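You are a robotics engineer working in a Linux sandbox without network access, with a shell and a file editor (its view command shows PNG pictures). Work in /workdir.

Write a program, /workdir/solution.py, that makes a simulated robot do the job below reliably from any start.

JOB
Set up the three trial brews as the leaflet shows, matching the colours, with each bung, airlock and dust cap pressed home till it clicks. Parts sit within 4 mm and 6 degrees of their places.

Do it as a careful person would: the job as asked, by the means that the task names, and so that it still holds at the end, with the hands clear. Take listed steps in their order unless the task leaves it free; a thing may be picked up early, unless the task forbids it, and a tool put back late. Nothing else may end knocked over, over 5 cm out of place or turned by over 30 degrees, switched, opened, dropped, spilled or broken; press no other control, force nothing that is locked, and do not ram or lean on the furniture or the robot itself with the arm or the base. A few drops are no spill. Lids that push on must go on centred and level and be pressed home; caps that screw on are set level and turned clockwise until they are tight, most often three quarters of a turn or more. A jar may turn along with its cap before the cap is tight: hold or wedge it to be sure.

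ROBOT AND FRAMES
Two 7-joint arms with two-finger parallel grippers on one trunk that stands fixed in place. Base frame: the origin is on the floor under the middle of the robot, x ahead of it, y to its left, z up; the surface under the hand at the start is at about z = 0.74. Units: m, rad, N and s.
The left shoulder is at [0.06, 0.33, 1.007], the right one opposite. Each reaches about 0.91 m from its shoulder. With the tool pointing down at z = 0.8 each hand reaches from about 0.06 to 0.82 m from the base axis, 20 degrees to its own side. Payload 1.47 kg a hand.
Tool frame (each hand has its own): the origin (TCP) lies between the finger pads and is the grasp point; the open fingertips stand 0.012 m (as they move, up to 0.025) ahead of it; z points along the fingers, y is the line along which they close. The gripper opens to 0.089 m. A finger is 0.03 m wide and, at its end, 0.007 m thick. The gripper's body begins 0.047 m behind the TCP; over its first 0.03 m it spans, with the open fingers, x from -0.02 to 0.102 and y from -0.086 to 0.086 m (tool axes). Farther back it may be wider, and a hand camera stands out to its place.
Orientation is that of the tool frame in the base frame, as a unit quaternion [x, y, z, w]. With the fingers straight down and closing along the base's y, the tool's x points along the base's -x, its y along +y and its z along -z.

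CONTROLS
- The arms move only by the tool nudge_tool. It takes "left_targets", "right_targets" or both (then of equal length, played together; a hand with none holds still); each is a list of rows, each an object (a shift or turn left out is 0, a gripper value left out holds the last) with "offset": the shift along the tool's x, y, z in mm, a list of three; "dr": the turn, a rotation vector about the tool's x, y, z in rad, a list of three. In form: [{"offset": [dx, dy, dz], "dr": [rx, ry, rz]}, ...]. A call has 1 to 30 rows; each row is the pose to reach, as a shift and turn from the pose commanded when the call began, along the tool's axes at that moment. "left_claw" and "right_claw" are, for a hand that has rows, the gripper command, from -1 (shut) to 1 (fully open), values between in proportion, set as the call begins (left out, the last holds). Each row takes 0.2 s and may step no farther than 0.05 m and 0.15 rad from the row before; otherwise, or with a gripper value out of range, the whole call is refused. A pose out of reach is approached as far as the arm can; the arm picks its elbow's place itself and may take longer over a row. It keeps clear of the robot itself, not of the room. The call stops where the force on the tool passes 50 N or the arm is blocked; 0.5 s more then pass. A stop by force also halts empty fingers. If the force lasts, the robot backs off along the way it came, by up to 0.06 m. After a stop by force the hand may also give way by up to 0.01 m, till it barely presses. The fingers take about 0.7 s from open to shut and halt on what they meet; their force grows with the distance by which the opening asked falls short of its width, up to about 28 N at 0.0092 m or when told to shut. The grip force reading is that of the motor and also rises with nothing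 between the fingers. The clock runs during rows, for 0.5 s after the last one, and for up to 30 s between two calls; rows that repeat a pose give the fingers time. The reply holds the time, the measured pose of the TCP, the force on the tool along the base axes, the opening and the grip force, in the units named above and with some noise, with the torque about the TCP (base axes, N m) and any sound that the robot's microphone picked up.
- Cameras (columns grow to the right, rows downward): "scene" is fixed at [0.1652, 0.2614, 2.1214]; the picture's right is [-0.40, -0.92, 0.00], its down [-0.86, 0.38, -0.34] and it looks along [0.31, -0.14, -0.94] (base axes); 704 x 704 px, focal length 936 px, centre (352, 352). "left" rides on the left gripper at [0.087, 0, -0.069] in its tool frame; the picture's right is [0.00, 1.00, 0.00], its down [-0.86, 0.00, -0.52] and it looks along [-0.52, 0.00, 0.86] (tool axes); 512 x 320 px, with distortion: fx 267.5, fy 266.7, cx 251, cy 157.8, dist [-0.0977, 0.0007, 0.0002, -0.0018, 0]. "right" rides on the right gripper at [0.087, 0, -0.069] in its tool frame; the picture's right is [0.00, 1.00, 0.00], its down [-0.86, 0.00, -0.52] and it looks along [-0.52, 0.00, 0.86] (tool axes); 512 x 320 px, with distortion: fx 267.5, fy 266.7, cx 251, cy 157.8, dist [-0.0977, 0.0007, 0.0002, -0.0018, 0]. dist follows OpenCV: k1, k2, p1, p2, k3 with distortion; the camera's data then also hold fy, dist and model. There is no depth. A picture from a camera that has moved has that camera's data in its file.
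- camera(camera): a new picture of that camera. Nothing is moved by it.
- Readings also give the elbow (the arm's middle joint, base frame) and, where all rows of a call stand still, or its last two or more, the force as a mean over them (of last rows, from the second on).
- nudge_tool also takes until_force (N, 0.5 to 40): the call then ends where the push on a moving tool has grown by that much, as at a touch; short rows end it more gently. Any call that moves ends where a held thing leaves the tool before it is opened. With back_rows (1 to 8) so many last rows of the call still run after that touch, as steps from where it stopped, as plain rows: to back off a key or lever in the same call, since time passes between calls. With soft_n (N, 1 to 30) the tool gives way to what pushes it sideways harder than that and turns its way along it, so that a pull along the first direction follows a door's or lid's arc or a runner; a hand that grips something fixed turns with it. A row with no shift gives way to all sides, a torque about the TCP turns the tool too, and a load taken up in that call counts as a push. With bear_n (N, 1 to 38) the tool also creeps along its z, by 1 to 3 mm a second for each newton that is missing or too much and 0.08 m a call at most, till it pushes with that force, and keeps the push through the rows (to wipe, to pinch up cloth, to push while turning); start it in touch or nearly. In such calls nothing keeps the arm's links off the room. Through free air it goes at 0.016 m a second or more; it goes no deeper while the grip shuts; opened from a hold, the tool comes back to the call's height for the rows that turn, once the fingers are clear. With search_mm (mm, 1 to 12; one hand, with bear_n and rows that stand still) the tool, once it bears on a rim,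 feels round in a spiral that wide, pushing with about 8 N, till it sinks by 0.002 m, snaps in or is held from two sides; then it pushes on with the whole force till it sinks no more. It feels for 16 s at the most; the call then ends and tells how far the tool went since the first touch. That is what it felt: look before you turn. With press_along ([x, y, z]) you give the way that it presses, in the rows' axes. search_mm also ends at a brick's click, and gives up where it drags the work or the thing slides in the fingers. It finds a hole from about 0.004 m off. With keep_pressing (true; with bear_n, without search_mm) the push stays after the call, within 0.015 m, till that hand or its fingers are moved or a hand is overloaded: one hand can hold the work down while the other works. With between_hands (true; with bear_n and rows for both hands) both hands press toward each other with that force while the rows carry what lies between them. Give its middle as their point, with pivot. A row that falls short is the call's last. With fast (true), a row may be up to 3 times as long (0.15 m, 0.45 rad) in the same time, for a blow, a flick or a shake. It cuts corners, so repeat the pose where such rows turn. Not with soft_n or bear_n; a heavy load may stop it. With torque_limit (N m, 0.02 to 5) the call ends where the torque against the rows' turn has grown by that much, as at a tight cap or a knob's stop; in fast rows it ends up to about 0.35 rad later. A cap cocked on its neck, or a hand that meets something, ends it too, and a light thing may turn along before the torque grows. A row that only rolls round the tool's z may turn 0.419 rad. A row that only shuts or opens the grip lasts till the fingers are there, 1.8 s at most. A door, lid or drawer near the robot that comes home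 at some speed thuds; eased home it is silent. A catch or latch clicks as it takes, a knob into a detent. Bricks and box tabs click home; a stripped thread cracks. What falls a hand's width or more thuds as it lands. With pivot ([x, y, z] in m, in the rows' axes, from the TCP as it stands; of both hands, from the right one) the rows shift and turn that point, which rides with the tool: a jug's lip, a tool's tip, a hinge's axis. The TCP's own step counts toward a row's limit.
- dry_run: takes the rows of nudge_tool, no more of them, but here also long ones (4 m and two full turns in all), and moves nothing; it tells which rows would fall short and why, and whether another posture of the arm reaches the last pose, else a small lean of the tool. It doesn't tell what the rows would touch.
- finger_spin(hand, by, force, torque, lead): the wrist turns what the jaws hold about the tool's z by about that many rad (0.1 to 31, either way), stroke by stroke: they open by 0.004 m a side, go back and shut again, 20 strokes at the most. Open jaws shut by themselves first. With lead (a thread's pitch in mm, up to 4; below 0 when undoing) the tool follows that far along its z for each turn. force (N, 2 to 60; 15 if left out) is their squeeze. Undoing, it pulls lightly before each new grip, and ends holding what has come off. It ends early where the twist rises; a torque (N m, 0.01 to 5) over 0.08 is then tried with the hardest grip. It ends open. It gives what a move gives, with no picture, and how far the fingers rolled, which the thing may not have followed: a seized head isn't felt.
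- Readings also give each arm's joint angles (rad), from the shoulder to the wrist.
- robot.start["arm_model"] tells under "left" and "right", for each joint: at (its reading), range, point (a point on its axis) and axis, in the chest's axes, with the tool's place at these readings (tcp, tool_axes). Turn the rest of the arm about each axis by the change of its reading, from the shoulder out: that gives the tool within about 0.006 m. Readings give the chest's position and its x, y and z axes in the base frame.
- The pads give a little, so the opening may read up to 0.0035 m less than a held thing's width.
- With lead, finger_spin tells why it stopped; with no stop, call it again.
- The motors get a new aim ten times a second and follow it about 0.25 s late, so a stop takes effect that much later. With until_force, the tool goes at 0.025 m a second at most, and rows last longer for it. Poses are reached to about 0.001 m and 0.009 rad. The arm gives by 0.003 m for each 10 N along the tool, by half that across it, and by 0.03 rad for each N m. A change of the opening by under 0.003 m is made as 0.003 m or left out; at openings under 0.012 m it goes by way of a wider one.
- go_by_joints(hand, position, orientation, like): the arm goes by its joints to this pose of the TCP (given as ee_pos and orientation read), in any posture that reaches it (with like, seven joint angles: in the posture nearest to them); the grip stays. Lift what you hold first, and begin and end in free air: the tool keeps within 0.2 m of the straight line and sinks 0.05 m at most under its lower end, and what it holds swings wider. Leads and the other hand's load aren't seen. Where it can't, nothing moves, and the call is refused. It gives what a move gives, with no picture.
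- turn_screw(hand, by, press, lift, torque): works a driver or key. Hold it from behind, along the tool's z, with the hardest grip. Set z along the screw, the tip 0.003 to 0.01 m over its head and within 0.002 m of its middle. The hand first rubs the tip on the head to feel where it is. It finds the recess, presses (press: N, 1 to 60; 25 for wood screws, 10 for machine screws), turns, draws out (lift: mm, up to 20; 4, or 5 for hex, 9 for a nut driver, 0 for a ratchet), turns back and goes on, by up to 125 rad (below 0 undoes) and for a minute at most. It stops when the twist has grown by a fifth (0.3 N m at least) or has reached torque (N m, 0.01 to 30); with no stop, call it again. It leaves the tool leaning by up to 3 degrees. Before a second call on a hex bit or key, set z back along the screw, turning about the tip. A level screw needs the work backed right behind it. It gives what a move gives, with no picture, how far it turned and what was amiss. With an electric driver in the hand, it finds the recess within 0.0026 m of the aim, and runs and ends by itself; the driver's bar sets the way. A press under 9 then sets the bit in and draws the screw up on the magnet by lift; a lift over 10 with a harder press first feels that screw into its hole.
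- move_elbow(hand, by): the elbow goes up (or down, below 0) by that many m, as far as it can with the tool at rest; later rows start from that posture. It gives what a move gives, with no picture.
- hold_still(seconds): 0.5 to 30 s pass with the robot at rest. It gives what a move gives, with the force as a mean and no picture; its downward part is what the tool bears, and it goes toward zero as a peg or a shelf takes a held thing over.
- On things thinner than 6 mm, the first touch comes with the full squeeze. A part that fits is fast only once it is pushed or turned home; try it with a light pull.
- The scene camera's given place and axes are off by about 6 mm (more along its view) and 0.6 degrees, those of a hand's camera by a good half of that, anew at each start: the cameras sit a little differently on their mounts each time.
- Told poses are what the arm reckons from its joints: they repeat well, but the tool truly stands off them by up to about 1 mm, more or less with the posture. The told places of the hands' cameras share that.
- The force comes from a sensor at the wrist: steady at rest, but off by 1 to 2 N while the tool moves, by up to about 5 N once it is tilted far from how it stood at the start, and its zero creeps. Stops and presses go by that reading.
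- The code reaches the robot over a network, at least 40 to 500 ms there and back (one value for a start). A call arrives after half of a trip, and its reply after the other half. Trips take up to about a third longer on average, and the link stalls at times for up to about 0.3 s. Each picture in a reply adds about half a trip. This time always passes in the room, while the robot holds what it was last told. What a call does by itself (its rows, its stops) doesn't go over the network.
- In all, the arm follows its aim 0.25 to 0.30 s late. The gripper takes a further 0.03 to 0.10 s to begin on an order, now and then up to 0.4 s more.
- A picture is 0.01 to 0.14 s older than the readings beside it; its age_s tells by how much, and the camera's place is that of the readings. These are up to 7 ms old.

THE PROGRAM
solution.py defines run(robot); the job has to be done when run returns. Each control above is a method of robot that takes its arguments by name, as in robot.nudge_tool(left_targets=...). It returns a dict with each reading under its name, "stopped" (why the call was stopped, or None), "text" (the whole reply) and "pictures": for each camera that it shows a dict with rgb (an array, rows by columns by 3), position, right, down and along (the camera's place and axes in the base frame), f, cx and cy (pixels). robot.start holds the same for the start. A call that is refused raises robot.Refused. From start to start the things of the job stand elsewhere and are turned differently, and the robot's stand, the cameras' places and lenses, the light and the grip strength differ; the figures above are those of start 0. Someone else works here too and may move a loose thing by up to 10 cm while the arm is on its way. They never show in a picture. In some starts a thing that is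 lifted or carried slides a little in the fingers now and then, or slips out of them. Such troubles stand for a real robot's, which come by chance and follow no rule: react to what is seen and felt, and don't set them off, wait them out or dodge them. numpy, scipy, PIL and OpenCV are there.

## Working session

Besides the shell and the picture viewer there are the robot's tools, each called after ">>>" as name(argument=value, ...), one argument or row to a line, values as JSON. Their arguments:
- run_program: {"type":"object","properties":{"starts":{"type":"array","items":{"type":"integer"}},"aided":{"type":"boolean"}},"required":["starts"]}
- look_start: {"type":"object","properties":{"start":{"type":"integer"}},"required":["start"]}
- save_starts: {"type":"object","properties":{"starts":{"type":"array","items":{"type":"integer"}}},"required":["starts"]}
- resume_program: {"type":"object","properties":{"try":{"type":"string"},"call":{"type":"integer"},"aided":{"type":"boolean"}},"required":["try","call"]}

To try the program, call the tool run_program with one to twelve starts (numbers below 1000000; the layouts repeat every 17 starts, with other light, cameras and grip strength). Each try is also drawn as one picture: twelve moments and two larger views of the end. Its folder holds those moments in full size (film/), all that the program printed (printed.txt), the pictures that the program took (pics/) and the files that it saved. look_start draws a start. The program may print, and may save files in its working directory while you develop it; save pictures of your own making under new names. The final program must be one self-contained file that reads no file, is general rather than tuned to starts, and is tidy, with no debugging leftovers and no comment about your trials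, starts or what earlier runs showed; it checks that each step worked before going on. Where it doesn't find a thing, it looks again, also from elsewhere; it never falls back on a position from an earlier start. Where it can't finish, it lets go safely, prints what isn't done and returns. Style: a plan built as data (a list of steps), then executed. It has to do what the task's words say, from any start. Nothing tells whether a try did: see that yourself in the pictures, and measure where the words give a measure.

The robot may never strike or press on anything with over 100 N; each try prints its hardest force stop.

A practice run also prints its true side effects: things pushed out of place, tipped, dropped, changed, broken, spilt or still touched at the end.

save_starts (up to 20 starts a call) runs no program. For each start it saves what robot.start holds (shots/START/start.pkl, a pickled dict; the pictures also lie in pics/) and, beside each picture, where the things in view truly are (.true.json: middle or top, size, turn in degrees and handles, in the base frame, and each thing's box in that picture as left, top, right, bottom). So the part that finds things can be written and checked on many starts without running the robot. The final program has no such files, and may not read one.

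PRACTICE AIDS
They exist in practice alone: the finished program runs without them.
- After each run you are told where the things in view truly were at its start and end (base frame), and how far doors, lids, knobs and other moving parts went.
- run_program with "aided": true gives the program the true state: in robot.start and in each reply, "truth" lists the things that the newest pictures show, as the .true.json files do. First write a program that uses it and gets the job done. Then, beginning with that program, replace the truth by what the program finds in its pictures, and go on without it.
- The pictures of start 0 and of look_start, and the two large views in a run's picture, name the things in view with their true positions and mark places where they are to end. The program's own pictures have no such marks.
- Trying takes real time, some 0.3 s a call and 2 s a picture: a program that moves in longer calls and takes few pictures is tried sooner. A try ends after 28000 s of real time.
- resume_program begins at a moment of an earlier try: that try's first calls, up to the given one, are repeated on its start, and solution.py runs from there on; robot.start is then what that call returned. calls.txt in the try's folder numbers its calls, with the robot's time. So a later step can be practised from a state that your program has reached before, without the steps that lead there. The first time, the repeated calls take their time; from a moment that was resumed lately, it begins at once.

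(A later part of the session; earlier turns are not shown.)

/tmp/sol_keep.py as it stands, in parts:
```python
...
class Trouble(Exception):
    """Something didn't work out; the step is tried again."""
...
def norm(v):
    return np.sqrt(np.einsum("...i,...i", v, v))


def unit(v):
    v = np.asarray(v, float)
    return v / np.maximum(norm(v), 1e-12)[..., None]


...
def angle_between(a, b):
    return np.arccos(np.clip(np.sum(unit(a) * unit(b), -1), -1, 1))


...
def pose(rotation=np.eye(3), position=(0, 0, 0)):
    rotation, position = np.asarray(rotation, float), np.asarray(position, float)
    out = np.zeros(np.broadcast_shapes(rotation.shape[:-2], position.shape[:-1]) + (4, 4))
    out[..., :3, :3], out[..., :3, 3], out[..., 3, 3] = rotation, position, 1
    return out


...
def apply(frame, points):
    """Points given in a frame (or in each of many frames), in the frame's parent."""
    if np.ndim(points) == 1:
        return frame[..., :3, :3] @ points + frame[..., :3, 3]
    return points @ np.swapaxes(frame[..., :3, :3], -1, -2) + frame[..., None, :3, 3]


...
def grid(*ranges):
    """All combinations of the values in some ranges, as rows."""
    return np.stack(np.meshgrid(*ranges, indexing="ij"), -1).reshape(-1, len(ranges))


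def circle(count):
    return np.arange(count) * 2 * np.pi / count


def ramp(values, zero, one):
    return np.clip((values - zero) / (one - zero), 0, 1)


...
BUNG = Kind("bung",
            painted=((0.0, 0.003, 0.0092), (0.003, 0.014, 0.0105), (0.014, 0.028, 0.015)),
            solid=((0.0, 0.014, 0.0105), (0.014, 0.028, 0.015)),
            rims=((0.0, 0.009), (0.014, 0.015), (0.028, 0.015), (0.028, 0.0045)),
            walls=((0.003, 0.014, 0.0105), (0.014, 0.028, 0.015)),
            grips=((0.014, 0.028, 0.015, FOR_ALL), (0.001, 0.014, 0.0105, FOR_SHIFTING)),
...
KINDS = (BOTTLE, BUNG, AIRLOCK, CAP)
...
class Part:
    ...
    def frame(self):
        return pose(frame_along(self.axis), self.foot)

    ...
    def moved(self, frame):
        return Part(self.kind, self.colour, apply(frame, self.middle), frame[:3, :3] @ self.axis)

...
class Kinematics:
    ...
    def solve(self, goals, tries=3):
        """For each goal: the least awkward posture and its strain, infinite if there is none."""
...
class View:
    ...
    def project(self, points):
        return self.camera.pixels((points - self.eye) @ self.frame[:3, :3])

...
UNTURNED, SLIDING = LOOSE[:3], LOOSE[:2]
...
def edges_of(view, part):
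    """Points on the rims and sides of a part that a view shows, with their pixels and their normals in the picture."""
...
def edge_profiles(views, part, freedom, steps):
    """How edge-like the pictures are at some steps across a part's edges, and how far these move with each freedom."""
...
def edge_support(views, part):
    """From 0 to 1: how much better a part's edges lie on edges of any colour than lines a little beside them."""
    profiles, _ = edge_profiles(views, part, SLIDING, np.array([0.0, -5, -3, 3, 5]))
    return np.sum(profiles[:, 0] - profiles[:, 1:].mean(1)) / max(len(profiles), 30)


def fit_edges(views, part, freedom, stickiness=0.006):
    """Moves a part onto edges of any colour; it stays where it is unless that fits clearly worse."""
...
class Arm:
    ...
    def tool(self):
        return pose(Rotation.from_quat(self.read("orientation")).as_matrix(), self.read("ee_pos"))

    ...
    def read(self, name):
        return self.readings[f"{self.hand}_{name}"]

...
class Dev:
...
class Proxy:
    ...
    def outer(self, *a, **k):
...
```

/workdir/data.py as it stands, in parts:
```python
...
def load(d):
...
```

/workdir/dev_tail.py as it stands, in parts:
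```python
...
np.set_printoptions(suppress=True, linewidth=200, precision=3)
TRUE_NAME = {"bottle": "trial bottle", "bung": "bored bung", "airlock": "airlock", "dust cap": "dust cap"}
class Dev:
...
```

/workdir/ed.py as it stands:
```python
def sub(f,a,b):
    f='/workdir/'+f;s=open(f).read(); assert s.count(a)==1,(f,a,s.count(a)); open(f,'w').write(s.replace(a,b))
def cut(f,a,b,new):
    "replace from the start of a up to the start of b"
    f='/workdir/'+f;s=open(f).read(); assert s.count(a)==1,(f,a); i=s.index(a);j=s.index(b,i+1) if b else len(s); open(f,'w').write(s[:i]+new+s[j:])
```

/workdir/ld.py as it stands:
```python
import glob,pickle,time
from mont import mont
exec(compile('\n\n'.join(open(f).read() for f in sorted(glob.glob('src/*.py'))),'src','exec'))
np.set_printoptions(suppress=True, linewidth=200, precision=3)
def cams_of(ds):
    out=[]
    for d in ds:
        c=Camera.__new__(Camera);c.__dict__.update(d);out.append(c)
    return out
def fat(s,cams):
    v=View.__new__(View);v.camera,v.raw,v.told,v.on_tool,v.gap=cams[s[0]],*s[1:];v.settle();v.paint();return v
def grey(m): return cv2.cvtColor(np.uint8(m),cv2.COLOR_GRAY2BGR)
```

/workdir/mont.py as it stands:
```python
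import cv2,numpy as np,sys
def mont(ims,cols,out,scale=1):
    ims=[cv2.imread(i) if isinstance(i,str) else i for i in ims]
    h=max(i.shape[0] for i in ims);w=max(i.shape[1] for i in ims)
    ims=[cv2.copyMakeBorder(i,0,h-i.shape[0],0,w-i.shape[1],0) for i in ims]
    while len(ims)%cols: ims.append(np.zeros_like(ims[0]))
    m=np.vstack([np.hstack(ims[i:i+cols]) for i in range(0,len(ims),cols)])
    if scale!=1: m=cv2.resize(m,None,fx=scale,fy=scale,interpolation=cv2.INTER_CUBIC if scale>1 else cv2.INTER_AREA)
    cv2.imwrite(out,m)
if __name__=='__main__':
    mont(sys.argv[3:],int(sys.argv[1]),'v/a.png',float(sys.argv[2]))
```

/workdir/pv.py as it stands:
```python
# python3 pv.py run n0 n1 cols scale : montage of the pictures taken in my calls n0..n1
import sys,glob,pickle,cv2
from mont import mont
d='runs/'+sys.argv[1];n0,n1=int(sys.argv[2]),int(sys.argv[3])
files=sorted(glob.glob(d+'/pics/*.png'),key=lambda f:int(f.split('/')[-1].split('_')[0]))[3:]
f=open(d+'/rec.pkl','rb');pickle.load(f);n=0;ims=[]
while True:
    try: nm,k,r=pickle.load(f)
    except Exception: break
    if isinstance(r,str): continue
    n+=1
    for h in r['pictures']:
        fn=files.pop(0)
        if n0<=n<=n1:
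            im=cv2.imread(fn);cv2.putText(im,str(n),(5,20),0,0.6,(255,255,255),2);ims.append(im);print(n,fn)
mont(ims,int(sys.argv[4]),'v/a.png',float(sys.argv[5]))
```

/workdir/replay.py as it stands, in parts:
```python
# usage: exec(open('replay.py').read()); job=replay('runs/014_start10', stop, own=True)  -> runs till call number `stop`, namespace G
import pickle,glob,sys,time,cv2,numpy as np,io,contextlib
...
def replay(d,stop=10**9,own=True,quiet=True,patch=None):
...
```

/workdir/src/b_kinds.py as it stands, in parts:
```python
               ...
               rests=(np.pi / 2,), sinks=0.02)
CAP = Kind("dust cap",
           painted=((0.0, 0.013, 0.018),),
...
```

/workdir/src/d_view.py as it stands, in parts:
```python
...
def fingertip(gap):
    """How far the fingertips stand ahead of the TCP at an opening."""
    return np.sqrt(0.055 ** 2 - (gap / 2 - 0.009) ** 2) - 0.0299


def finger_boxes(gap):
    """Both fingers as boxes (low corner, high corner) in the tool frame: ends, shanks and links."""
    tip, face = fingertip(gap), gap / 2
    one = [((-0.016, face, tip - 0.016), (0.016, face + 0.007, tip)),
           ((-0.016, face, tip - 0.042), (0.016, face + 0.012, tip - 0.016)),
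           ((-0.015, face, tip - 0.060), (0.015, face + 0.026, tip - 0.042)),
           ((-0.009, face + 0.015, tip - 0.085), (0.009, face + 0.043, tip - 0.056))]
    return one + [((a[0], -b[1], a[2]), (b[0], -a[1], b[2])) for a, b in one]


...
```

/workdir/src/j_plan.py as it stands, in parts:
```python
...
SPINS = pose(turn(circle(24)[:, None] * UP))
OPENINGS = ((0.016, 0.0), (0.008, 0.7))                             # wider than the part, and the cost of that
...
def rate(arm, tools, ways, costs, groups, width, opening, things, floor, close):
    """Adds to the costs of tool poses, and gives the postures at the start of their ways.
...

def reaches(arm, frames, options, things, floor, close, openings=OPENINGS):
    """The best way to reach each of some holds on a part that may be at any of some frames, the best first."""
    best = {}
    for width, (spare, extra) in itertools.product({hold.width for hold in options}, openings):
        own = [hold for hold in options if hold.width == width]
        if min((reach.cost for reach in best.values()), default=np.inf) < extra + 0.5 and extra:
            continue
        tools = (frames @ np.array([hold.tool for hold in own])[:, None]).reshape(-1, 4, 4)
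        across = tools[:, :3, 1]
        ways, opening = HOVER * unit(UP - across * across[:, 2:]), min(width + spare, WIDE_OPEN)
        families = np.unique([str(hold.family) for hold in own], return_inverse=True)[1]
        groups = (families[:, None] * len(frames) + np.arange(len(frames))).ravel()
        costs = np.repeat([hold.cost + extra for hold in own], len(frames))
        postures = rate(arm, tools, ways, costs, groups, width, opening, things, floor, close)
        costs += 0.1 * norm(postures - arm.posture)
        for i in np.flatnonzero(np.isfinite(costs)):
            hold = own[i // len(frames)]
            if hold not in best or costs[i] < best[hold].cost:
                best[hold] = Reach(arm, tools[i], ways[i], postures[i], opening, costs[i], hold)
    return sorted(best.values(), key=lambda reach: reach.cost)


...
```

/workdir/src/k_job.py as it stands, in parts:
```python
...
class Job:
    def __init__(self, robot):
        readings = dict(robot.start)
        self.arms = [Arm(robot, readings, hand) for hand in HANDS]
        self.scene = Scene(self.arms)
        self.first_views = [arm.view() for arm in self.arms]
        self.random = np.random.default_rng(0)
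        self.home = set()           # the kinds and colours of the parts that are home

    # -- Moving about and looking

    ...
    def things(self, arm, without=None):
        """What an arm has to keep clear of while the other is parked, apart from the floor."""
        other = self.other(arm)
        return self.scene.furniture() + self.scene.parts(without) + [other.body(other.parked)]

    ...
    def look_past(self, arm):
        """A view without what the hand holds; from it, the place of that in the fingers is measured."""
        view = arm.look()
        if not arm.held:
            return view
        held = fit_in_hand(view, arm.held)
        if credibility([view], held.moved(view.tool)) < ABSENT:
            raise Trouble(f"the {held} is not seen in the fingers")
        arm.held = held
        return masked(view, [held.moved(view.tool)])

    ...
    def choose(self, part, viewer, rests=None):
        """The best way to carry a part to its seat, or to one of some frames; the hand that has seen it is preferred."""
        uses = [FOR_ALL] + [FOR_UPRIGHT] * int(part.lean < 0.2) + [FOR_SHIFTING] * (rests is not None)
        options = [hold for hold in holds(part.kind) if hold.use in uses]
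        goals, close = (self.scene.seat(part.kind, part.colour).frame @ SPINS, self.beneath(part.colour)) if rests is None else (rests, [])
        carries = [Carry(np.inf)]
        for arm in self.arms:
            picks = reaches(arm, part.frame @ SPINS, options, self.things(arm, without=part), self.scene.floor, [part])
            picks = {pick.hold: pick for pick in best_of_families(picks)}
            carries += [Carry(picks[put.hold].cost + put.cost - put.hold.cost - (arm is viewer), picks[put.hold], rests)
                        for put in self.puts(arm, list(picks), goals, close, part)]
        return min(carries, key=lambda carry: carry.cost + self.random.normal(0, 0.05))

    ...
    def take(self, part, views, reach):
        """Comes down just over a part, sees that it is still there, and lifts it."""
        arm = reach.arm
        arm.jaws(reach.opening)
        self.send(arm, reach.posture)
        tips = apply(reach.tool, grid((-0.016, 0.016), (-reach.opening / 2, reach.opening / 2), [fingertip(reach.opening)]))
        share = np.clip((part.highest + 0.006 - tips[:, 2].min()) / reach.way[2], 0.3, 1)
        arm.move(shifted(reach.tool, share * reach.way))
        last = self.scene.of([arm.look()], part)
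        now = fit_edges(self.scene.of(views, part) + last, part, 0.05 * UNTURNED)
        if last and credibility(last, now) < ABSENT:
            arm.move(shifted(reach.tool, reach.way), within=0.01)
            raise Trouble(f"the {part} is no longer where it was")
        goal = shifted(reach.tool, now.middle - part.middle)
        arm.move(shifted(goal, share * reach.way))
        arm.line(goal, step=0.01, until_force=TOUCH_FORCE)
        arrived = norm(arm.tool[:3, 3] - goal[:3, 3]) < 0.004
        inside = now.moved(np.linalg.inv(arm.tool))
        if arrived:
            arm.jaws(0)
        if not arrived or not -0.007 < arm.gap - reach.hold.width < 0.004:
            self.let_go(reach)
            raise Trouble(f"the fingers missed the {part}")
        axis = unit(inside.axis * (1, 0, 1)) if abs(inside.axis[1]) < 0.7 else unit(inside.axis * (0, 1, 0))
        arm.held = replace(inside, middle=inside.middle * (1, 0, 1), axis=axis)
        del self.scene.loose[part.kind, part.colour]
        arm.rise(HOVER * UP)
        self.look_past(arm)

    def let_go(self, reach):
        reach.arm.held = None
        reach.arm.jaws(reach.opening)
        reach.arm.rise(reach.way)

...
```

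```bash
cd /workdir
cat > dump.py <<'EOF'
# python3 dump.py run : replays and saves inputs of fit_in_hand / fit_brew to v/dump_<run>.pkl
exec(open('replay.py').read())
RUN=sys.argv[1];INH=[];BREW=[]
def slim(v): return (Dev.job.arms.index([a for a in Dev.job.arms if a.camera is v.camera][0]),v.raw,v.told,v.on_tool,v.gap)
def pp(p): return p and (p.kind.name,p.colour,p.middle,p.axis)
def patch():
    G=globals();inner=G['fit_in_hand']
    def f(view,held):
        r=inner(view,held);INH.append((Dev.n,slim(view),pp(held),pp(r),Dev.fresh));return r
    G['fit_in_hand']=f
job=replay('runs/'+RUN,patch=patch)
pickle.dump((INH,[a.camera.__dict__ for a in job.arms]),open(f'v/dump_{RUN}.pkl','wb'))
print(RUN,len(INH),Dev.n)
EOF
export OMP_NUM_THREADS=1 OPENBLAS_NUM_THREADS=1
(for r in 020_start15 020_start12 020_start14 019_start2 019_start8 020_start9 020_start16 020_start13 019_start6 019_start7 019_start11 015_start4; do echo $r; done | xargs -P 2 -n 1 python3 dump.py > /tmp/dump.out 2>&1 &) 
cat > e.py <<'EOF'
from ed import *
sub('src/d_view.py','''    one = [((-0.016, face, tip - 0.016), (0.016, face + 0.007, tip)),
           ((-0.016, face, tip - 0.042), (0.016, face + 0.012, tip - 0.016)),''','''    one = [((-0.016, face, tip - 0.007), (0.016, face + 0.007, tip)),
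           ((-0.015, face, tip - 0.042), (0.015, face + 0.013, tip - 0.008)),''')
f='src/j_plan.py'
sub(f,'''def reaches(arm, frames, options, things, floor, close, openings=OPENINGS):
    """The best way to reach each of some holds on a part that may be at any of some frames, the best first."""
''','''def fingertips(tools, gap):
    return apply(tools, grid([0], (-gap / 2, gap / 2), [fingertip(gap)]))


def reaches(arm, frames, options, things, floor, close, openings=OPENINGS, shunned=()):
    """The best way to reach each of some holds on a part that may be at any of some frames, the best first.

    The fingertips keep off the shunned places if they can."""
''')
sub(f,'''        postures = rate(arm''','''        for place in shunned:
            costs += 1.5 * ramp(norm(fingertips(tools, width) - place), 0.025, 0.005).sum(1)
        postures = rate(arm''')
f='src/k_job.py'
sub(f,'''            picks = reaches(arm, part.frame @ SPINS, options, self.things(arm, without=part), self.scene.floor, [part])
''','''            picks = reaches(arm, part.frame @ SPINS, options, self.things(arm, without=part), self.scene.floor, [part],
                            shunned=self.missed)
''')
sub(f,'''that are home
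''','''that are home
        self.missed = []            # where the fingertips were to be in grips that failed
''')
sub(f,'''            self.let_go(reach)
            raise Trouble(f"the fingers missed''','''            self.missed += list(fingertips(goal, reach.hold.width))
            self.let_go(reach)
            raise Trouble(f"the fingers missed''')
EOF
python3 e.py; cat tplan.py; grep -B3 -A3 missed runs/019_start8/log.txt | cut -c1-200
```

```text
exec(open('tscene.py').read())
for k in KINDS:
    t0=time.time();H=holds(k);print(k.name,len(H),[sum(h.use==u for h in H) for u in range(3)],round(time.time()-t0,1),sorted({h.family[1] for h in H if h.use==0}))
for d in RUNS[int(sys.argv[1])::2]:
    job,views,truth=getjob(d);sc=job.scene;print(d);T=0
    for kind in KINDS:
        for c in sorted(COLOURS,key=lambda c:-sc.loose[kind,c].lean):
            t0=time.time();part=sc.loose[kind,c];seat=sc.seat(kind,c)
            cost,pick,put=job.choose(part,(0,1),seat.frame@SPINS,job.beneath(seat));T+=time.time()-t0
            if cost>3 or time.time()-t0>6: print(f'  {str(part):16s} {np.degrees(part.lean):3.0f} {part.middle[:2].round(2)} {cost:.1f}',describe(pick),'|',describe(put),round(time.time()-t0,1),flush=True)
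            if cost>7:
                t0=time.time();c2,p2,u2=job.choose(part,(0,1,2),job.resting_frames(kind),[]);print(f'        shift {c2:.1f}',describe(p2),'|',describe(u2),u2 and u2.tool[:3,3],round(time.time()-t0,1))
            del sc.loose[kind,c];sc.placed[c].append(kind)
    print('  time',round(T))
 330   454  = push off [-0.3, -2.1, 0.8] F [2.1, -0.5, 2.6] clicked True
 332   457 place blue airlock
 341   470  = prepare blue airlock at [0.837, -0.308, 0.756] lean 91.0 az 87 | ERR [2.2, 0.0, 2.0] tilt 90 cred 1.23  4.2 r fam(0.024, 90, 1) c4.6(h0.8) lean15 az-7 op38
 351   485  TROUBLE in take : the fingers missed the blue airlock
 351   485 recover 
 351   485 place blue airlock
 360   495  = prepare blue airlock at [0.837, -0.308, 0.757] lean 90.4 az 87 | ERR [2.4, 0.2, 3.3] tilt 90 cred 1.13  3.9 r fam(0.024, 90, -1) c4.5(h1.0) lean15 az-4 op38
```

```bash
cd /workdir && sleep 560; cat /tmp/dump.out
```

```text
020_start12 40 771
020_start15 57 1347
020_start14 43 749
019_start2 39 725
019_start8 41 838
020_start9 37 645
020_start16 39 663
020_start13 31 668
019_start6 36 604
```

```bash
cd /workdir && sleep 100; cat /tmp/dump.out | tail -3; cat > ih.py <<'EOF'
exec(open('ld.py').read())
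KN={k.name:k for k in KINDS};TN={"bottle": "trial bottle", "bung": "bored bung", "airlock": "airlock", "dust cap": "dust cap"}
def cases():
    for f in sorted(glob.glob('v/dump_*.pkl')):
        INH,C=pickle.load(open(f,'rb'));cams=cams_of(C)
        for n,s,a,b,truth in INH:
            v=fat(s,cams);a,b=(Part(KN[p[0]],*p[1:]) for p in (a,b))
            ts=[t for t in truth if t['name']==TN[a.kind.name]]
            w=a.moved(v.tool);t=min(ts,key=lambda t:norm(w.middle-t['centre'])) if ts else None
            if t and norm(w.middle-t['centre'])>0.03: t=None
            yield f[7:-4],n,v,a,b,t
def err(v,p,t):
    w=p.moved(v.tool);e=(w.middle-t['centre'])@v.tool[:3,:3]*1000
    return e,np.degrees(w.lean)-t['tilt']
def eov(v,parts,centre,r,size=300,gain=1):
    p=v.project(centre);half=r*267/norm(centre-v.eye);S=size/2/half
    M=np.array([[S,0,size/2-S*p[0]],[0,S,size/2-S*p[1]]]);im=cv2.warpAffine(cv2.convertScaleAbs(v.raw[...,::-1].copy(),alpha=gain),M,(size,size),flags=cv2.INTER_CUBIC)
    for pt,col in zip(parts,((255,255,255),(0,255,0),(255,0,255))):
        P,px,n=edges_of(v,pt)
        for q in px@M[:,:2].T+M[:,2]: cv2.circle(im,(int(round(q[0])),int(round(q[1]))),1,col,-1)
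    return im
EOF
cat > q3.py <<'EOF'
exec(open('ih.py').read())
ims=[];st={}
for d,n,v,a,b,t in cases():
    if not t: print(d,n,a,'no truth');continue
    (ea,ta),(eb,tb)=err(v,a,t),err(v,b,t)
    st.setdefault(a.kind.name,[]).append((*eb,tb))
    jump=norm(a.middle-b.middle)>0.0025 or angle_between(a.axis,b.axis)>0.05
    if jump or norm(eb)>4.5 or abs(tb)>3.5:
        print(d,n,a,ea.round(1),round(ta),'->',eb.round(1),round(tb),'JUMP'*int(jump))
        if jump:
            im=eov(v,[a.moved(v.tool),b.moved(v.tool)],b.moved(v.tool).middle,a.kind.size*1.3,gain=1.4);cv2.putText(im,f'{d[-7:]} {n}',(3,14),0,.5,(255,255,255));ims.append(im)
for k,s in st.items(): print(k,len(s),np.median(s,0),np.percentile(np.abs(s),80,axis=0))
mont(ims,6,'v/a.png',1)
EOF
python3 q3.py
```

```text
                      ~^^^^^^^^^^^^^^^
KeyError: 'fit_in_hand'
019_start11 42 739
019_start11 101 red bottle [ 0.1 -0.4 -1.5] -1 -> [ 1.5 -0.3 -7.7] 3 JUMP
019_start11 137 red bottle [ 2.4  0.1 -7.1] -2 -> [ 1.9  0.1 -7.5] -1 
019_start11 141 red bottle [ 0.7 -0.1 -7.1] -1 -> [ 0.7 -0.1 -7.1] -1 
019_start11 266 yellow bung [-5.4  1.1  0.2] -3 -> [-4.   0.9  1.8] -3 
019_start11 335 red bung [-1.3  1.3  6. ] -1 -> [ 1.2  1.5 -1.4] 0 JUMP
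019_start11 687 blue dust cap [ 0.2 -0.2  0. ] 0 -> [-0.3  0.4 -0.9] 3 JUMP
019_start2 347 red bung [ 0.5 -1.6 -0.8] 0 -> [ 1.1 -0.5 -0.7] 3 JUMP
019_start2 590 red dust cap [ 0.5  1.8 -0.5] -1 -> [-4.9  1.8  3.3] 5 JUMP
019_start2 594 red dust cap [-4.9  2.3  3.6] 4 -> [-4.9  2.3  3.6] 4 
019_start2 632 yellow dust cap [-2.2  0.8 -1.1] 0 -> [-1.4  1.9 -0.9] 3 JUMP
019_start2 672 blue dust cap [ 1.5  0.3 -1.6] 0 -> [ 1.7  1.4 -2.1] 3 JUMP
019_start6 226 red bung [-0.5 -1.3 -1.1] -3 -> [-0.5 -1.2 -0.6] 0 JUMP
019_start6 552 blue dust cap [-0.1 -0.6 -0. ] 0 -> [-0.2 -0.3 -0.6] 3 JUMP
019_start7 137 yellow bottle [ 1.9 -0.2 -5.5] 0 -> [ 1.8 -0.2 -4.9] 1 
019_start7 142 yellow bottle [ 1.9  0.  -4.7] 1 -> [ 1.9  0.  -4.7] 1 
019_start7 408 yellow airlock [-5.3  1.4 -0.6] -1 -> [-0.2  1.3 -2.4] -1 JUMP
019_start7 587 blue dust cap [ 0.2  1.8 -0.5] -1 -> [ 0.1  1.7 -1.1] 2 JUMP
019_start7 606 blue dust cap [0.7 1.7 9.2] 0 -> [-1.3  1.6  0.9] 2 JUMP
019_start8 66 red bottle [-2.8  0.3 -6.3] -1 -> [-0.6  0.1 -0.7] -1 JUMP
019_start8 245 blue bung [ 1.6  0.7 -1.2] -1 -> [-0.3  0.5  0.9] 2 JUMP
019_start8 465 yellow airlock [-4.5  2.2  0.3] 3 -> [-4.5  2.3  0.3] 3 
019_start8 503 yellow airlock [-4.1  2.   0.2] 2 -> [-4.2  2.   0.1] 2 
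019_start8 757 blue dust cap [-0.6 -1.  -0.2] 0 -> [-0.1 -0.8 -0.4] 4 JUMP
019_start8 761 blue dust cap [ 0.6 -0.9  0.1] -4 -> [ 0.5 -0.9  0. ] -4 
019_start8 765 blue dust cap [ 0.6 -0.   0.4] -4 -> [0.5 0.  0.4] -4 
019_start8 779 blue dust cap [ 1.4 -0.6  9.3] -1 -> [ 2.  -0.7 -1.4] 2 JUMP
020_start12 263 red bung [-5.7  2.4 -0.3] -2 -> [-3.2  2.6  2.7] -2 JUMP
020_start12 394 yellow airlock [ 2.7  0.9 -3.6] 0 -> [ 2.8  1.7 -3.8] 1 
020_start12 631 red dust cap [ 2.2 -0.8 -2.9] 0 -> [ 2.5 -0.3 -3.2] 3 JUMP
020_start12 676 yellow dust cap [ 0.7  0.8 -2.1] 0 -> [ 0.8  1.3 -2.5] 3 JUMP
020_start12 714 blue dust cap [ 0.7 -2.3 -3.4] 0 -> [ 1.2 -1.5 -3.4] 4 JUMP
020_start12 719 blue dust cap [ 1.5 -0.2 -3. ] -4 -> [ 1.5 -0.2 -3. ] -4 
020_start12 723 blue dust cap [ 1.4  0.4 -3. ] -4 -> [ 1.4  0.4 -3. ] -4 
020_start13 296 blue bung [-4.7  1.4  7. ] -1 -> [-7.7  1.5  4.1] 1 JUMP
020_start14 316 blue bung [-0.2 -0.   1. ] 2 -> [-0.1  0.2  0.5] -2 JUMP
020_start14 613 blue dust cap [ 0.9  0.3 -0.4] -1 -> [-4.2  0.5  3.3] 7 JUMP
020_start14 617 blue dust cap [-4.1  0.5  3.9] 7 -> [-4.1  0.5  3.9] 7 
020_start15 330 blue bung [ 1.9  1.1 -0.5] -1 -> [-0.7  1.1  2.1] 2 JUMP
020_start15 347 blue bung [1.1 1.1 8.7] -4 -> [-1.   1.2  2.5] 2 JUMP
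020_start15 465 blue airlock [ 3.   0.2 -0. ] -1 -> [2.2 0.4 0.1] -4 JUMP
020_start15 471 blue airlock [-0.5  1.5  0.4] -4 -> [-4.7  1.7  4.6] -1 JUMP
020_start15 475 blue airlock [-4.5  2.2  3.8] -1 -> [-4.6  2.2  3.7] -1 
020_start15 508 blue airlock [-4.3  1.9  4.5] -7 -> [-4.4  2.   4.4] -7 
020_start15 512 blue airlock [-4.9  2.1  4.4] -7 -> [-5.   2.1  4.3] -7 
020_start15 583 blue airlock [-5.1  2.1  4.1] -7 -> [-5.   2.1  4.2] -7 
020_start15 587 blue airlock [-4.4  2.2  3.7] -7 -> [-4.4  2.2  3.7] -7 
020_start15 659 blue airlock [-4.8  2.6  4.1] -7 -> [-4.9  2.7  4. ] -7 
020_start15 663 blue airlock [-4.6  2.4  4.3] -7 -> [-4.6  2.5  4.3] -7 
020_start15 900 red airlock [-1.2  0.1  7. ] -5 -> [-3.4  0.2  4.7] 2 JUMP
020_start15 904 red airlock [-3.3  1.1  4.3] 2 -> [-3.4  1.   4.3] 3 
020_start15 1072 yellow dust cap [-2.   0.1 -0.9] 0 -> [-0.9  0.2  0.7] 15 JUMP
020_start15 1075 yellow dust cap [ 2.1 -0.8  0.6] -15 -> [ 2.1 -0.8  0.6] -15 
020_start15 1079 yellow dust cap [ 1.8 -0.7  0.7] -15 -> [ 1.9 -0.7  0.8] -15 
020_start15 1181 red dust cap [-1.3  0.2  0.5] 0 -> [-7.   0.6  4. ] 9 JUMP
020_start15 1184 red dust cap [-7.2  1.1  3.8] -8 -> [-7.2  1.2  3.8] -8 
020_start15 1188 red dust cap [-7.   0.5  3.2] -9 -> [-7.   0.5  3.2] -9 
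020_start15 1198 red dust cap [-6.5  1.   3.3] -7 -> [-6.4  1.   3.3] -7 
020_start15 1203 red dust cap [-7.1  0.7  4.1] -8 -> [-7.1  0.7  4.1] -8 
020_start15 1214 red dust cap [-7.1  1.1  3. ] -7 -> [-7.1  1.1  3. ] -7 
020_start15 1218 red dust cap [-6.8  0.7  3. ] -8 -> [-6.8  0.7  3. ] -8 
020_start15 1226 red dust cap [-7.5  0.8  2.9] -9 -> [-7.1  0.8  3.3] -9 
020_start15 1231 red dust cap [-7.2  0.8  2.6] -9 -> [-7.2  0.8  2.6] -9 
020_start15 1246 red dust cap [-6.7  0.9  3.4] 0 -> [-6.2  1.   3.9] 0 
020_start16 242 yellow bung [-0.7 -0.  -1.1] 0 -> [-2.4  0.   1.4] 3 JUMP
020_start16 507 yellow dust cap [ 1.6  0.8 -0.6] -1 -> [ 1.1  1.  -0.4] 3 JUMP
020_start16 590 blue dust cap [ 0.6 -0.7  1.3] -1 -> [-6.2 -0.4  4.8] 8 JUMP
020_start16 594 blue dust cap [-6.4  0.2  4. ] 8 -> [-6.4  0.2  4. ] 8 
020_start16 604 blue dust cap [-5.8 -0.5  5.4] -1 -> [-0.5 -0.6  0.6] -1 JUMP
020_start9 193 red bung [-5.4 -0.9  7.1] -2 -> [-8.7 -0.9  3.9] 1 JUMP
020_start9 292 blue bung [-2.6 -1.1  0.6] -2 -> [-2.7 -1.3  1.2] 1 JUMP
020_start9 329 red airlock [ 3.7 -0.8 -1.4] 0 -> [ 1.  -0.7  0.6] 0 JUMP
020_start9 509 red dust cap [ 1.3 -0.9 -0.8] -1 -> [-0.8 -0.9  0.8] 3 JUMP
020_start9 590 blue dust cap [-2.9 -0.2 -0.8] -1 -> [-1.6  0.1 -1.8] 3 JUMP
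020_start9 594 blue dust cap [-1.5 -0.1 -1. ] -4 -> [-1.6 -0.1 -1.1] -4 
020_start9 598 blue dust cap [-1.9  0.1 -1.5] -4 -> [-1.9  0.1 -1.5] -4 
bottle 105 [ 0.089  0.399 -0.822  0.137] [1.17  1.147 1.661 0.746]
bung 111 [-0.457  0.462 -0.145 -0.082] [1.611 1.36  1.326 1.859]
airlock 121 [-0.704  0.703 -0.083 -0.393] [1.955 1.398 1.804 1.753]
dust cap 106 [-0.105  0.194 -0.357  0.195] [2.022 1.323 2.697 3.792]
```

View /workdir/v/a.png

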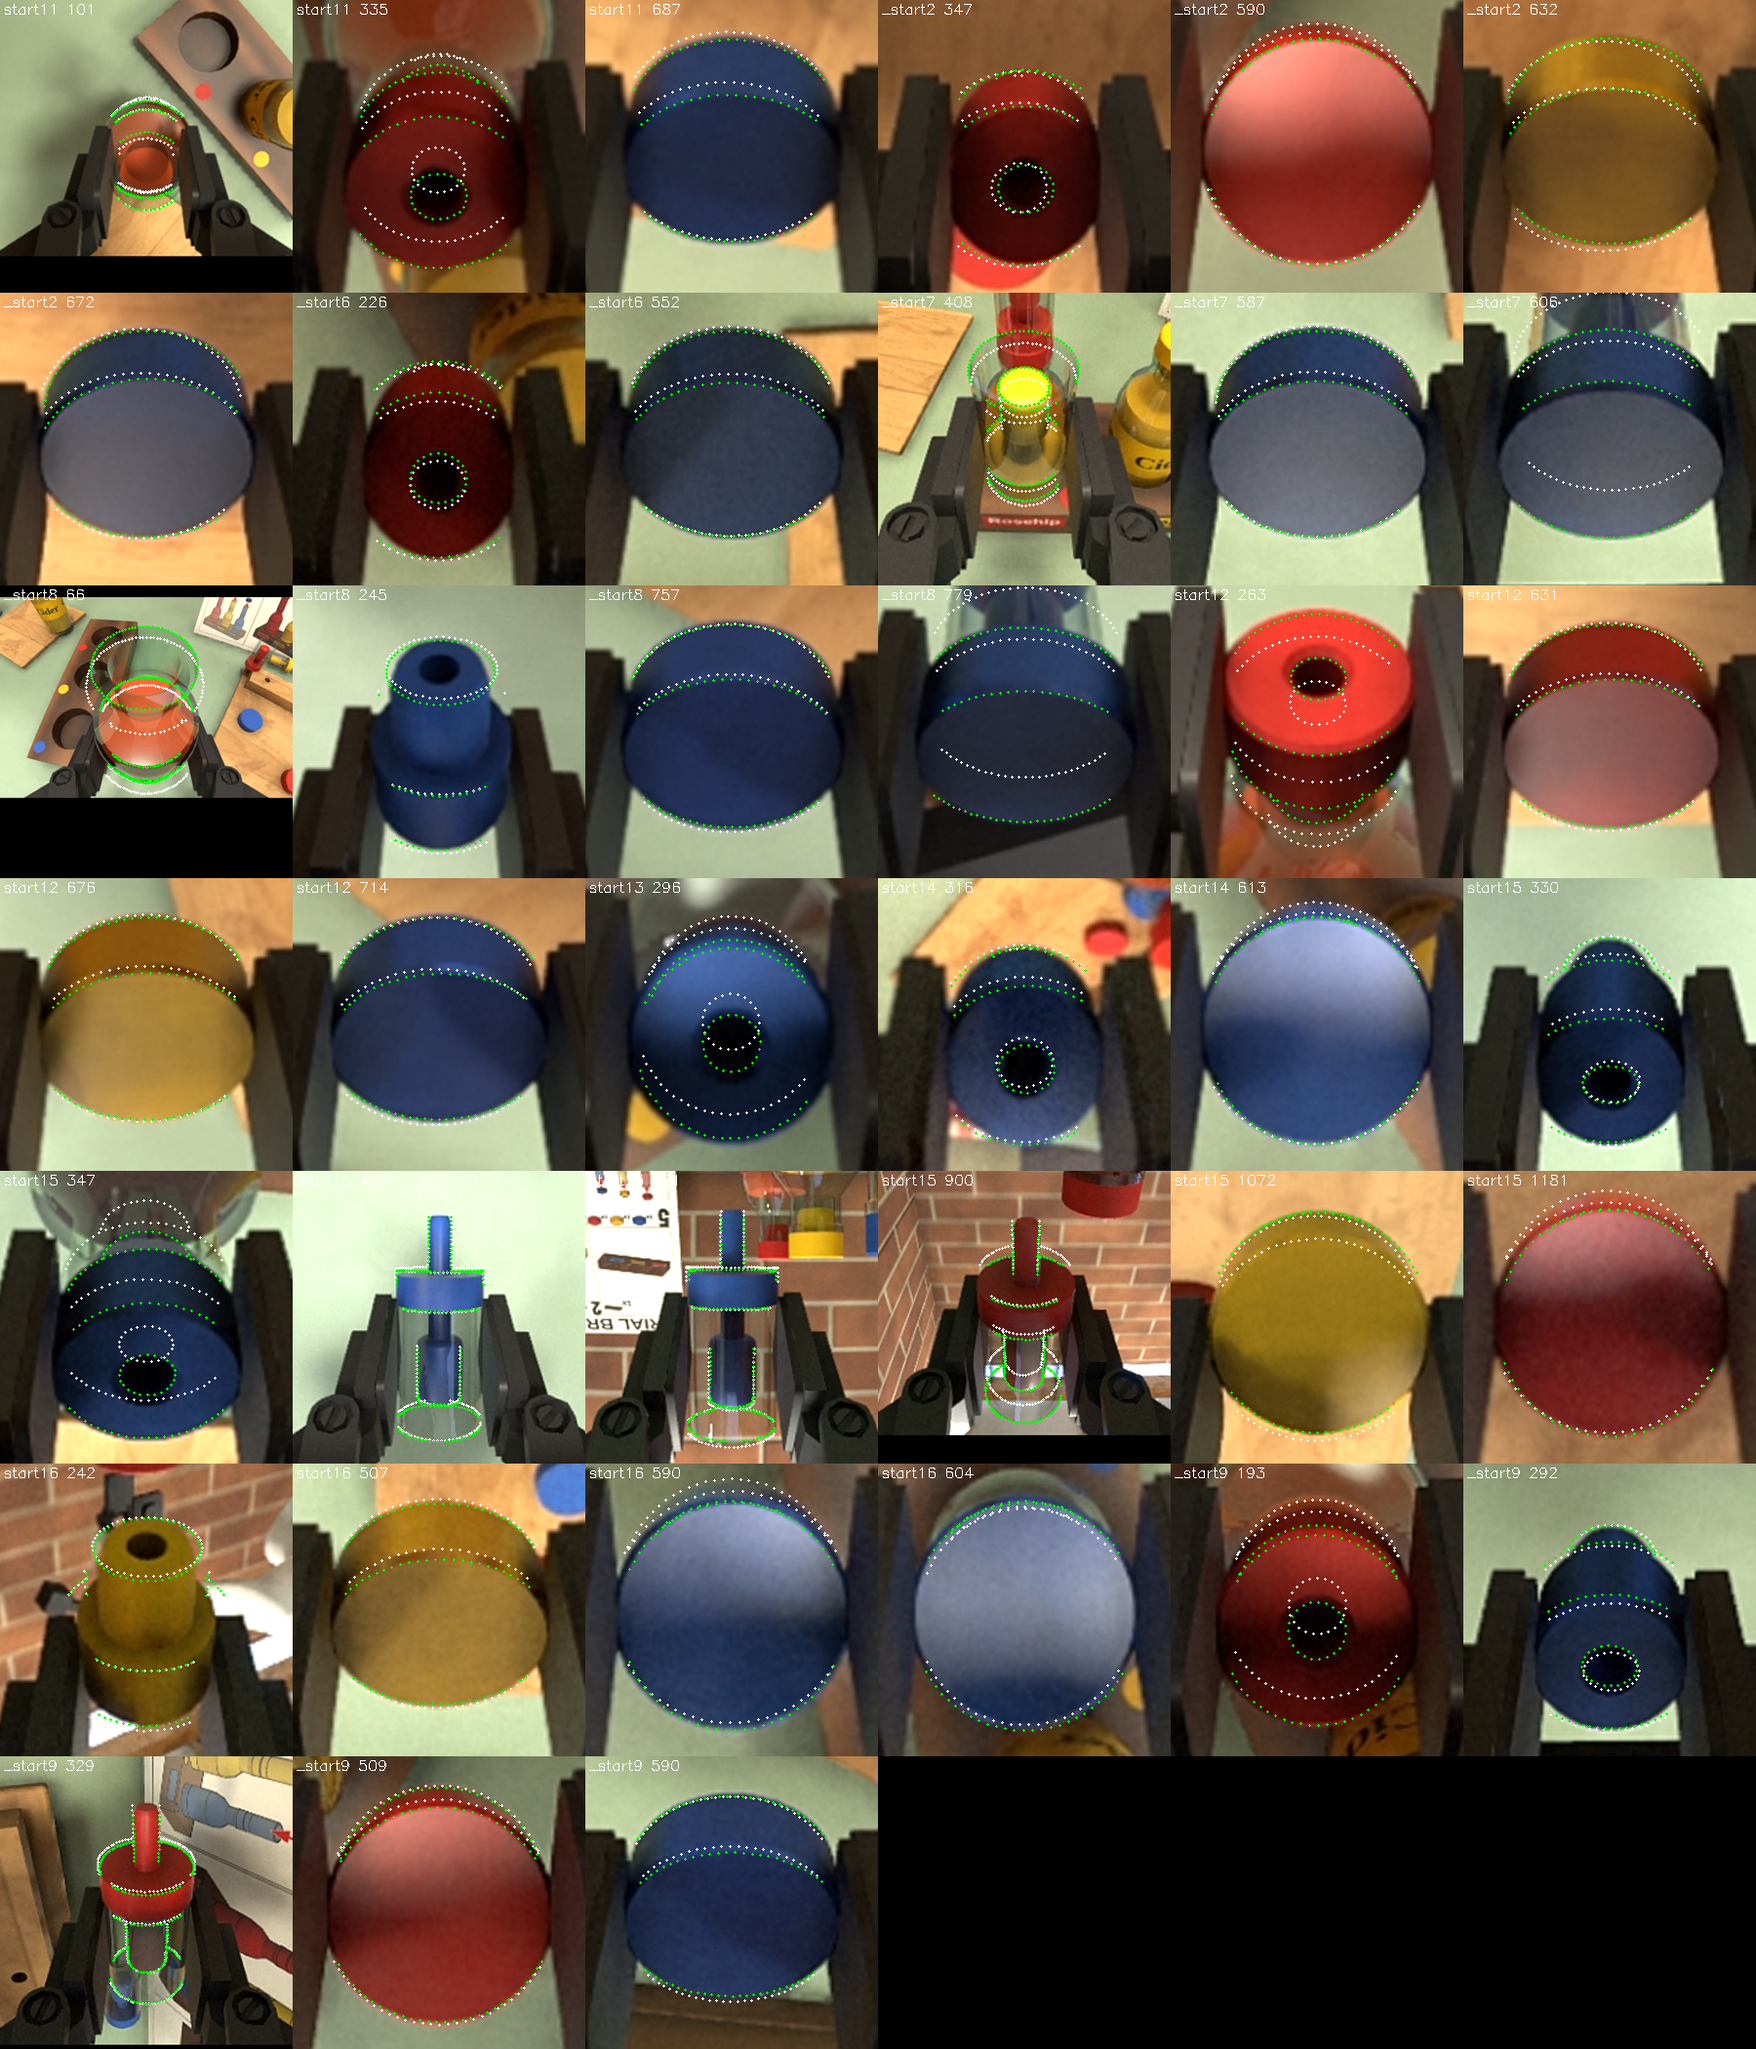

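```bash
cd /workdir && cat > q3.py <<'EOF'
exec(open('ih.py').read())
KIND=KN[sys.argv[1]] if (sys:=__import__('sys')) else None
data=[];last=None
for d,n,v,a,b,t in cases():
    if not t or a.kind!=KIND: continue
    e,tl=err(v,a,t)
    if norm(e)>3 or abs(tl)>2 or (last and last[0]==d and n-last[1]<6): continue
    last=(d,n)
    p=a.moved(v.tool);s=unit(p.middle-v.eye);p=replace(p,middle=p.middle+s*((t['centre']-p.middle)@s))
    if KIND==BUNG:
        jaws=v.tool[:3,1];sq=np.eye(3)+(min(v.gap/0.0305,1)-1)*np.outer(jaws,jaws);v=copy.copy(v)
        v.eye=p.middle+np.linalg.solve(sq,v.eye-p.middle);v.frame=pose(sq@v.frame[:3,:3],v.eye)
    v.maps=None;data.append([v,p])
print(KIND.name,len(data))
def refit(K):
    for c in data:
        v,p=c;p=replace(p,kind=K);jaws=v.tool[:3,1];s=unit(p.middle-v.eye)
        ways=np.array([np.r_[np.cross(jaws,s),0,0,0]*.001,np.r_[jaws,0,0,0]*.0007,np.r_[0,0,0,np.cross(jaws,p.axis)]*.003])
        c[1]=fit_edges([v],p,ways)
def val(K):
    pr=np.concatenate([edge_profiles([v],replace(p,kind=K),SLIDING,np.array([0.0]))[0][:,0] for v,p in data]);return pr.mean() if len(pr) else 0,len(pr)
K=KIND
for it in range(2):
    refit(K);print('support',np.mean([edge_support([v],p) for v,p in data]))
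    rims=list(K.rims);walls=list(K.walls)
    for i,(h,r) in enumerate(rims):
        D=np.arange(-4,4.1)*(0.0003 if it==0 else 0.00015);T=np.array([[val(replace(K,rims=((h+a,r+b),),walls=()))[0] for b in D] for a in D]);a,b=np.unravel_index(T.argmax(),T.shape)
        rims[i]=(round(h+D[a],5),round(r+D[b],5));print(' rim',(h,r),'->',rims[i],T[4,4].round(3),T.max().round(3),val(replace(K,rims=((h,r),),walls=()))[1])
    for i,(l,h,r) in enumerate(walls):
        D=np.arange(-6,6.1)*0.00015;T=np.array([val(replace(K,walls=((l,h,r+b),),rims=()))[0] for b in D])
        walls[i]=(l,h,round(r+D[T.argmax()],5));print(' wall',(l,h,r),'->',walls[i][2],T[6].round(3),T.max().round(3),val(replace(K,walls=((l,h,r),),rims=()))[1])
    K=replace(K,rims=tuple(rims),walls=tuple(walls))
EOF
export OMP_NUM_THREADS=1 OPENBLAS_NUM_THREADS=1
(python3 q3.py "dust cap"; python3 q3.py airlock) > /tmp/a1 2>&1 & (python3 q3.py bung; python3 q3.py bottle) > /tmp/a2 2>&1; wait; cat /tmp/a1 /tmp/a2 | sed 's/np.float64//g'
```

```text
dust cap 39
support 0.46720216
 rim (0.0, 0.0178) -> ((-0.0009), (0.0172)) 0.733 0.747 1150
 rim (0.0125, 0.0178) -> ((0.0125), (0.0178)) 0.678 0.678 2118
 wall (0.0, 0.013, 0.018) -> 0.01785 0.788 0.791 18
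support 0.4763581
 rim ((-0.0009), (0.0172)) -> ((-0.00105), (0.01675)) 0.75 0.76 772
 rim ((0.0125), (0.0178)) -> ((0.0125), (0.0178)) 0.679 0.679 2119
 wall (0.0, 0.013, (0.01785)) -> 0.01785 0.786 0.786 21
airlock 59
support 0.25783083
 rim (0.02, 0.0148) -> ((0.0203), (0.0145)) 0.586 0.633 2658
 rim (0.032, 0.0148) -> ((0.0308), (0.0145)) 0.348 0.522 1946
 rim (0.064, 0.0073) -> ((0.0631), (0.0076)) 0.568 0.594 1724
 rim (0.072, 0.0148) -> ((0.072), (0.0148)) 0.344 0.344 2723
 wall (0.0, 0.02, 0.0038) -> 0.00365 0.703 0.708 761
 wall (0.02, 0.072, 0.0148) -> 0.0148 0.605 0.605 551
 wall (0.045, 0.064, 0.0073) -> 0.00775 0.66 0.71 1022
support 0.32254425
 rim ((0.0203), (0.0145)) -> ((0.02045), (0.0145)) 0.633 0.639 2518
 rim ((0.0308), (0.0145)) -> ((0.03035), (0.01465)) 0.56 0.591 1832
 rim ((0.0631), (0.0076)) -> ((0.0631), (0.0076)) 0.604 0.604 1843
 rim ((0.072), (0.0148)) -> ((0.072), (0.01495)) 0.346 0.349 2731
 wall (0.0, 0.02, (0.00365)) -> 0.00365 0.707 0.707 763
 wall (0.02, 0.072, (0.0148)) -> 0.0148 0.606 0.606 555
 wall (0.045, 0.064, (0.00775)) -> 0.00775 0.719 0.719 1022
bung 60
support 0.41076216
 rim (0.0, 0.009) -> ((0.0003), (0.009)) 0.716 0.725 1222
 rim (0.014, 0.015) -> ((0.014), (0.015)) 0.65 0.65 1584
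 rim (0.028, 0.015) -> ((0.028), (0.015)) 0.654 0.654 2260
 rim (0.028, 0.0045) -> ((0.0274), (0.0042)) 0.646 0.679 1160
 wall (0.003, 0.014, 0.0105) -> 0.0099 0.648 0.805 131
 wall (0.014, 0.028, 0.015) -> 0.01485 0.504 0.521 15
support 0.42149952
 rim ((0.0003), (0.009)) -> ((0.00015), (0.00885)) 0.727 0.727 1102
 rim ((0.014), (0.015)) -> ((0.01415), (0.015)) 0.651 0.653 1584
 rim ((0.028), (0.015)) -> ((0.02785), (0.015)) 0.656 0.658 2260
 rim ((0.0274), (0.0042)) -> ((0.02725), (0.0042)) 0.684 0.686 1091
 wall (0.003, 0.014, (0.0099)) -> 0.0099 0.805 0.805 10
 wall (0.014, 0.028, (0.01485)) -> 0.015 0.507 0.512 18
bottle 67
support 0.2630807
 rim (0.0045, 0.0255) -> ((0.0039), (0.0243)) 0.523 0.703 1718
 rim (0.04, 0.029) -> ((0.04), (0.029)) 0.71 0.71 2548
 rim (0.0795, 0.029) -> ((0.0798), (0.0293)) 0.612 0.617 3083
 rim (0.094, 0.024) -> ((0.094), (0.024)) 0.565 0.565 4019
 rim (0.135, 0.0153) -> ((0.135), (0.0156)) 0.362 0.376 2894
 wall (0.0045, 0.04, 0.0255) -> 0.0261 0.541 0.615 260
 wall (0.04, 0.0795, 0.029) -> 0.02855 0.711 0.806 618
 wall (0.112, 0.128, 0.0135) -> 0.0144 0.359 0.471 130
support 0.29807305
 rim ((0.0039), (0.0243)) -> ((0.00375), (0.0237)) 0.702 0.714 258
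 rim ((0.04), (0.029)) -> ((0.04), (0.02915)) 0.705 0.709 2551
 rim ((0.0798), (0.0293)) -> ((0.0798), (0.0293)) 0.624 0.624 3107
 rim ((0.094), (0.024)) -> ((0.09385), (0.024)) 0.572 0.573 4021
 rim ((0.135), (0.0156)) -> ((0.13515), (0.0156)) 0.392 0.394 2918
 wall (0.0045, 0.04, (0.0261)) -> 0.0261 0.626 0.626 294
 wall (0.04, 0.0795, (0.02855)) -> 0.02855 0.81 0.81 2
 wall (0.112, 0.128, (0.0144)) -> 0.0144 0.494 0.494 116
```

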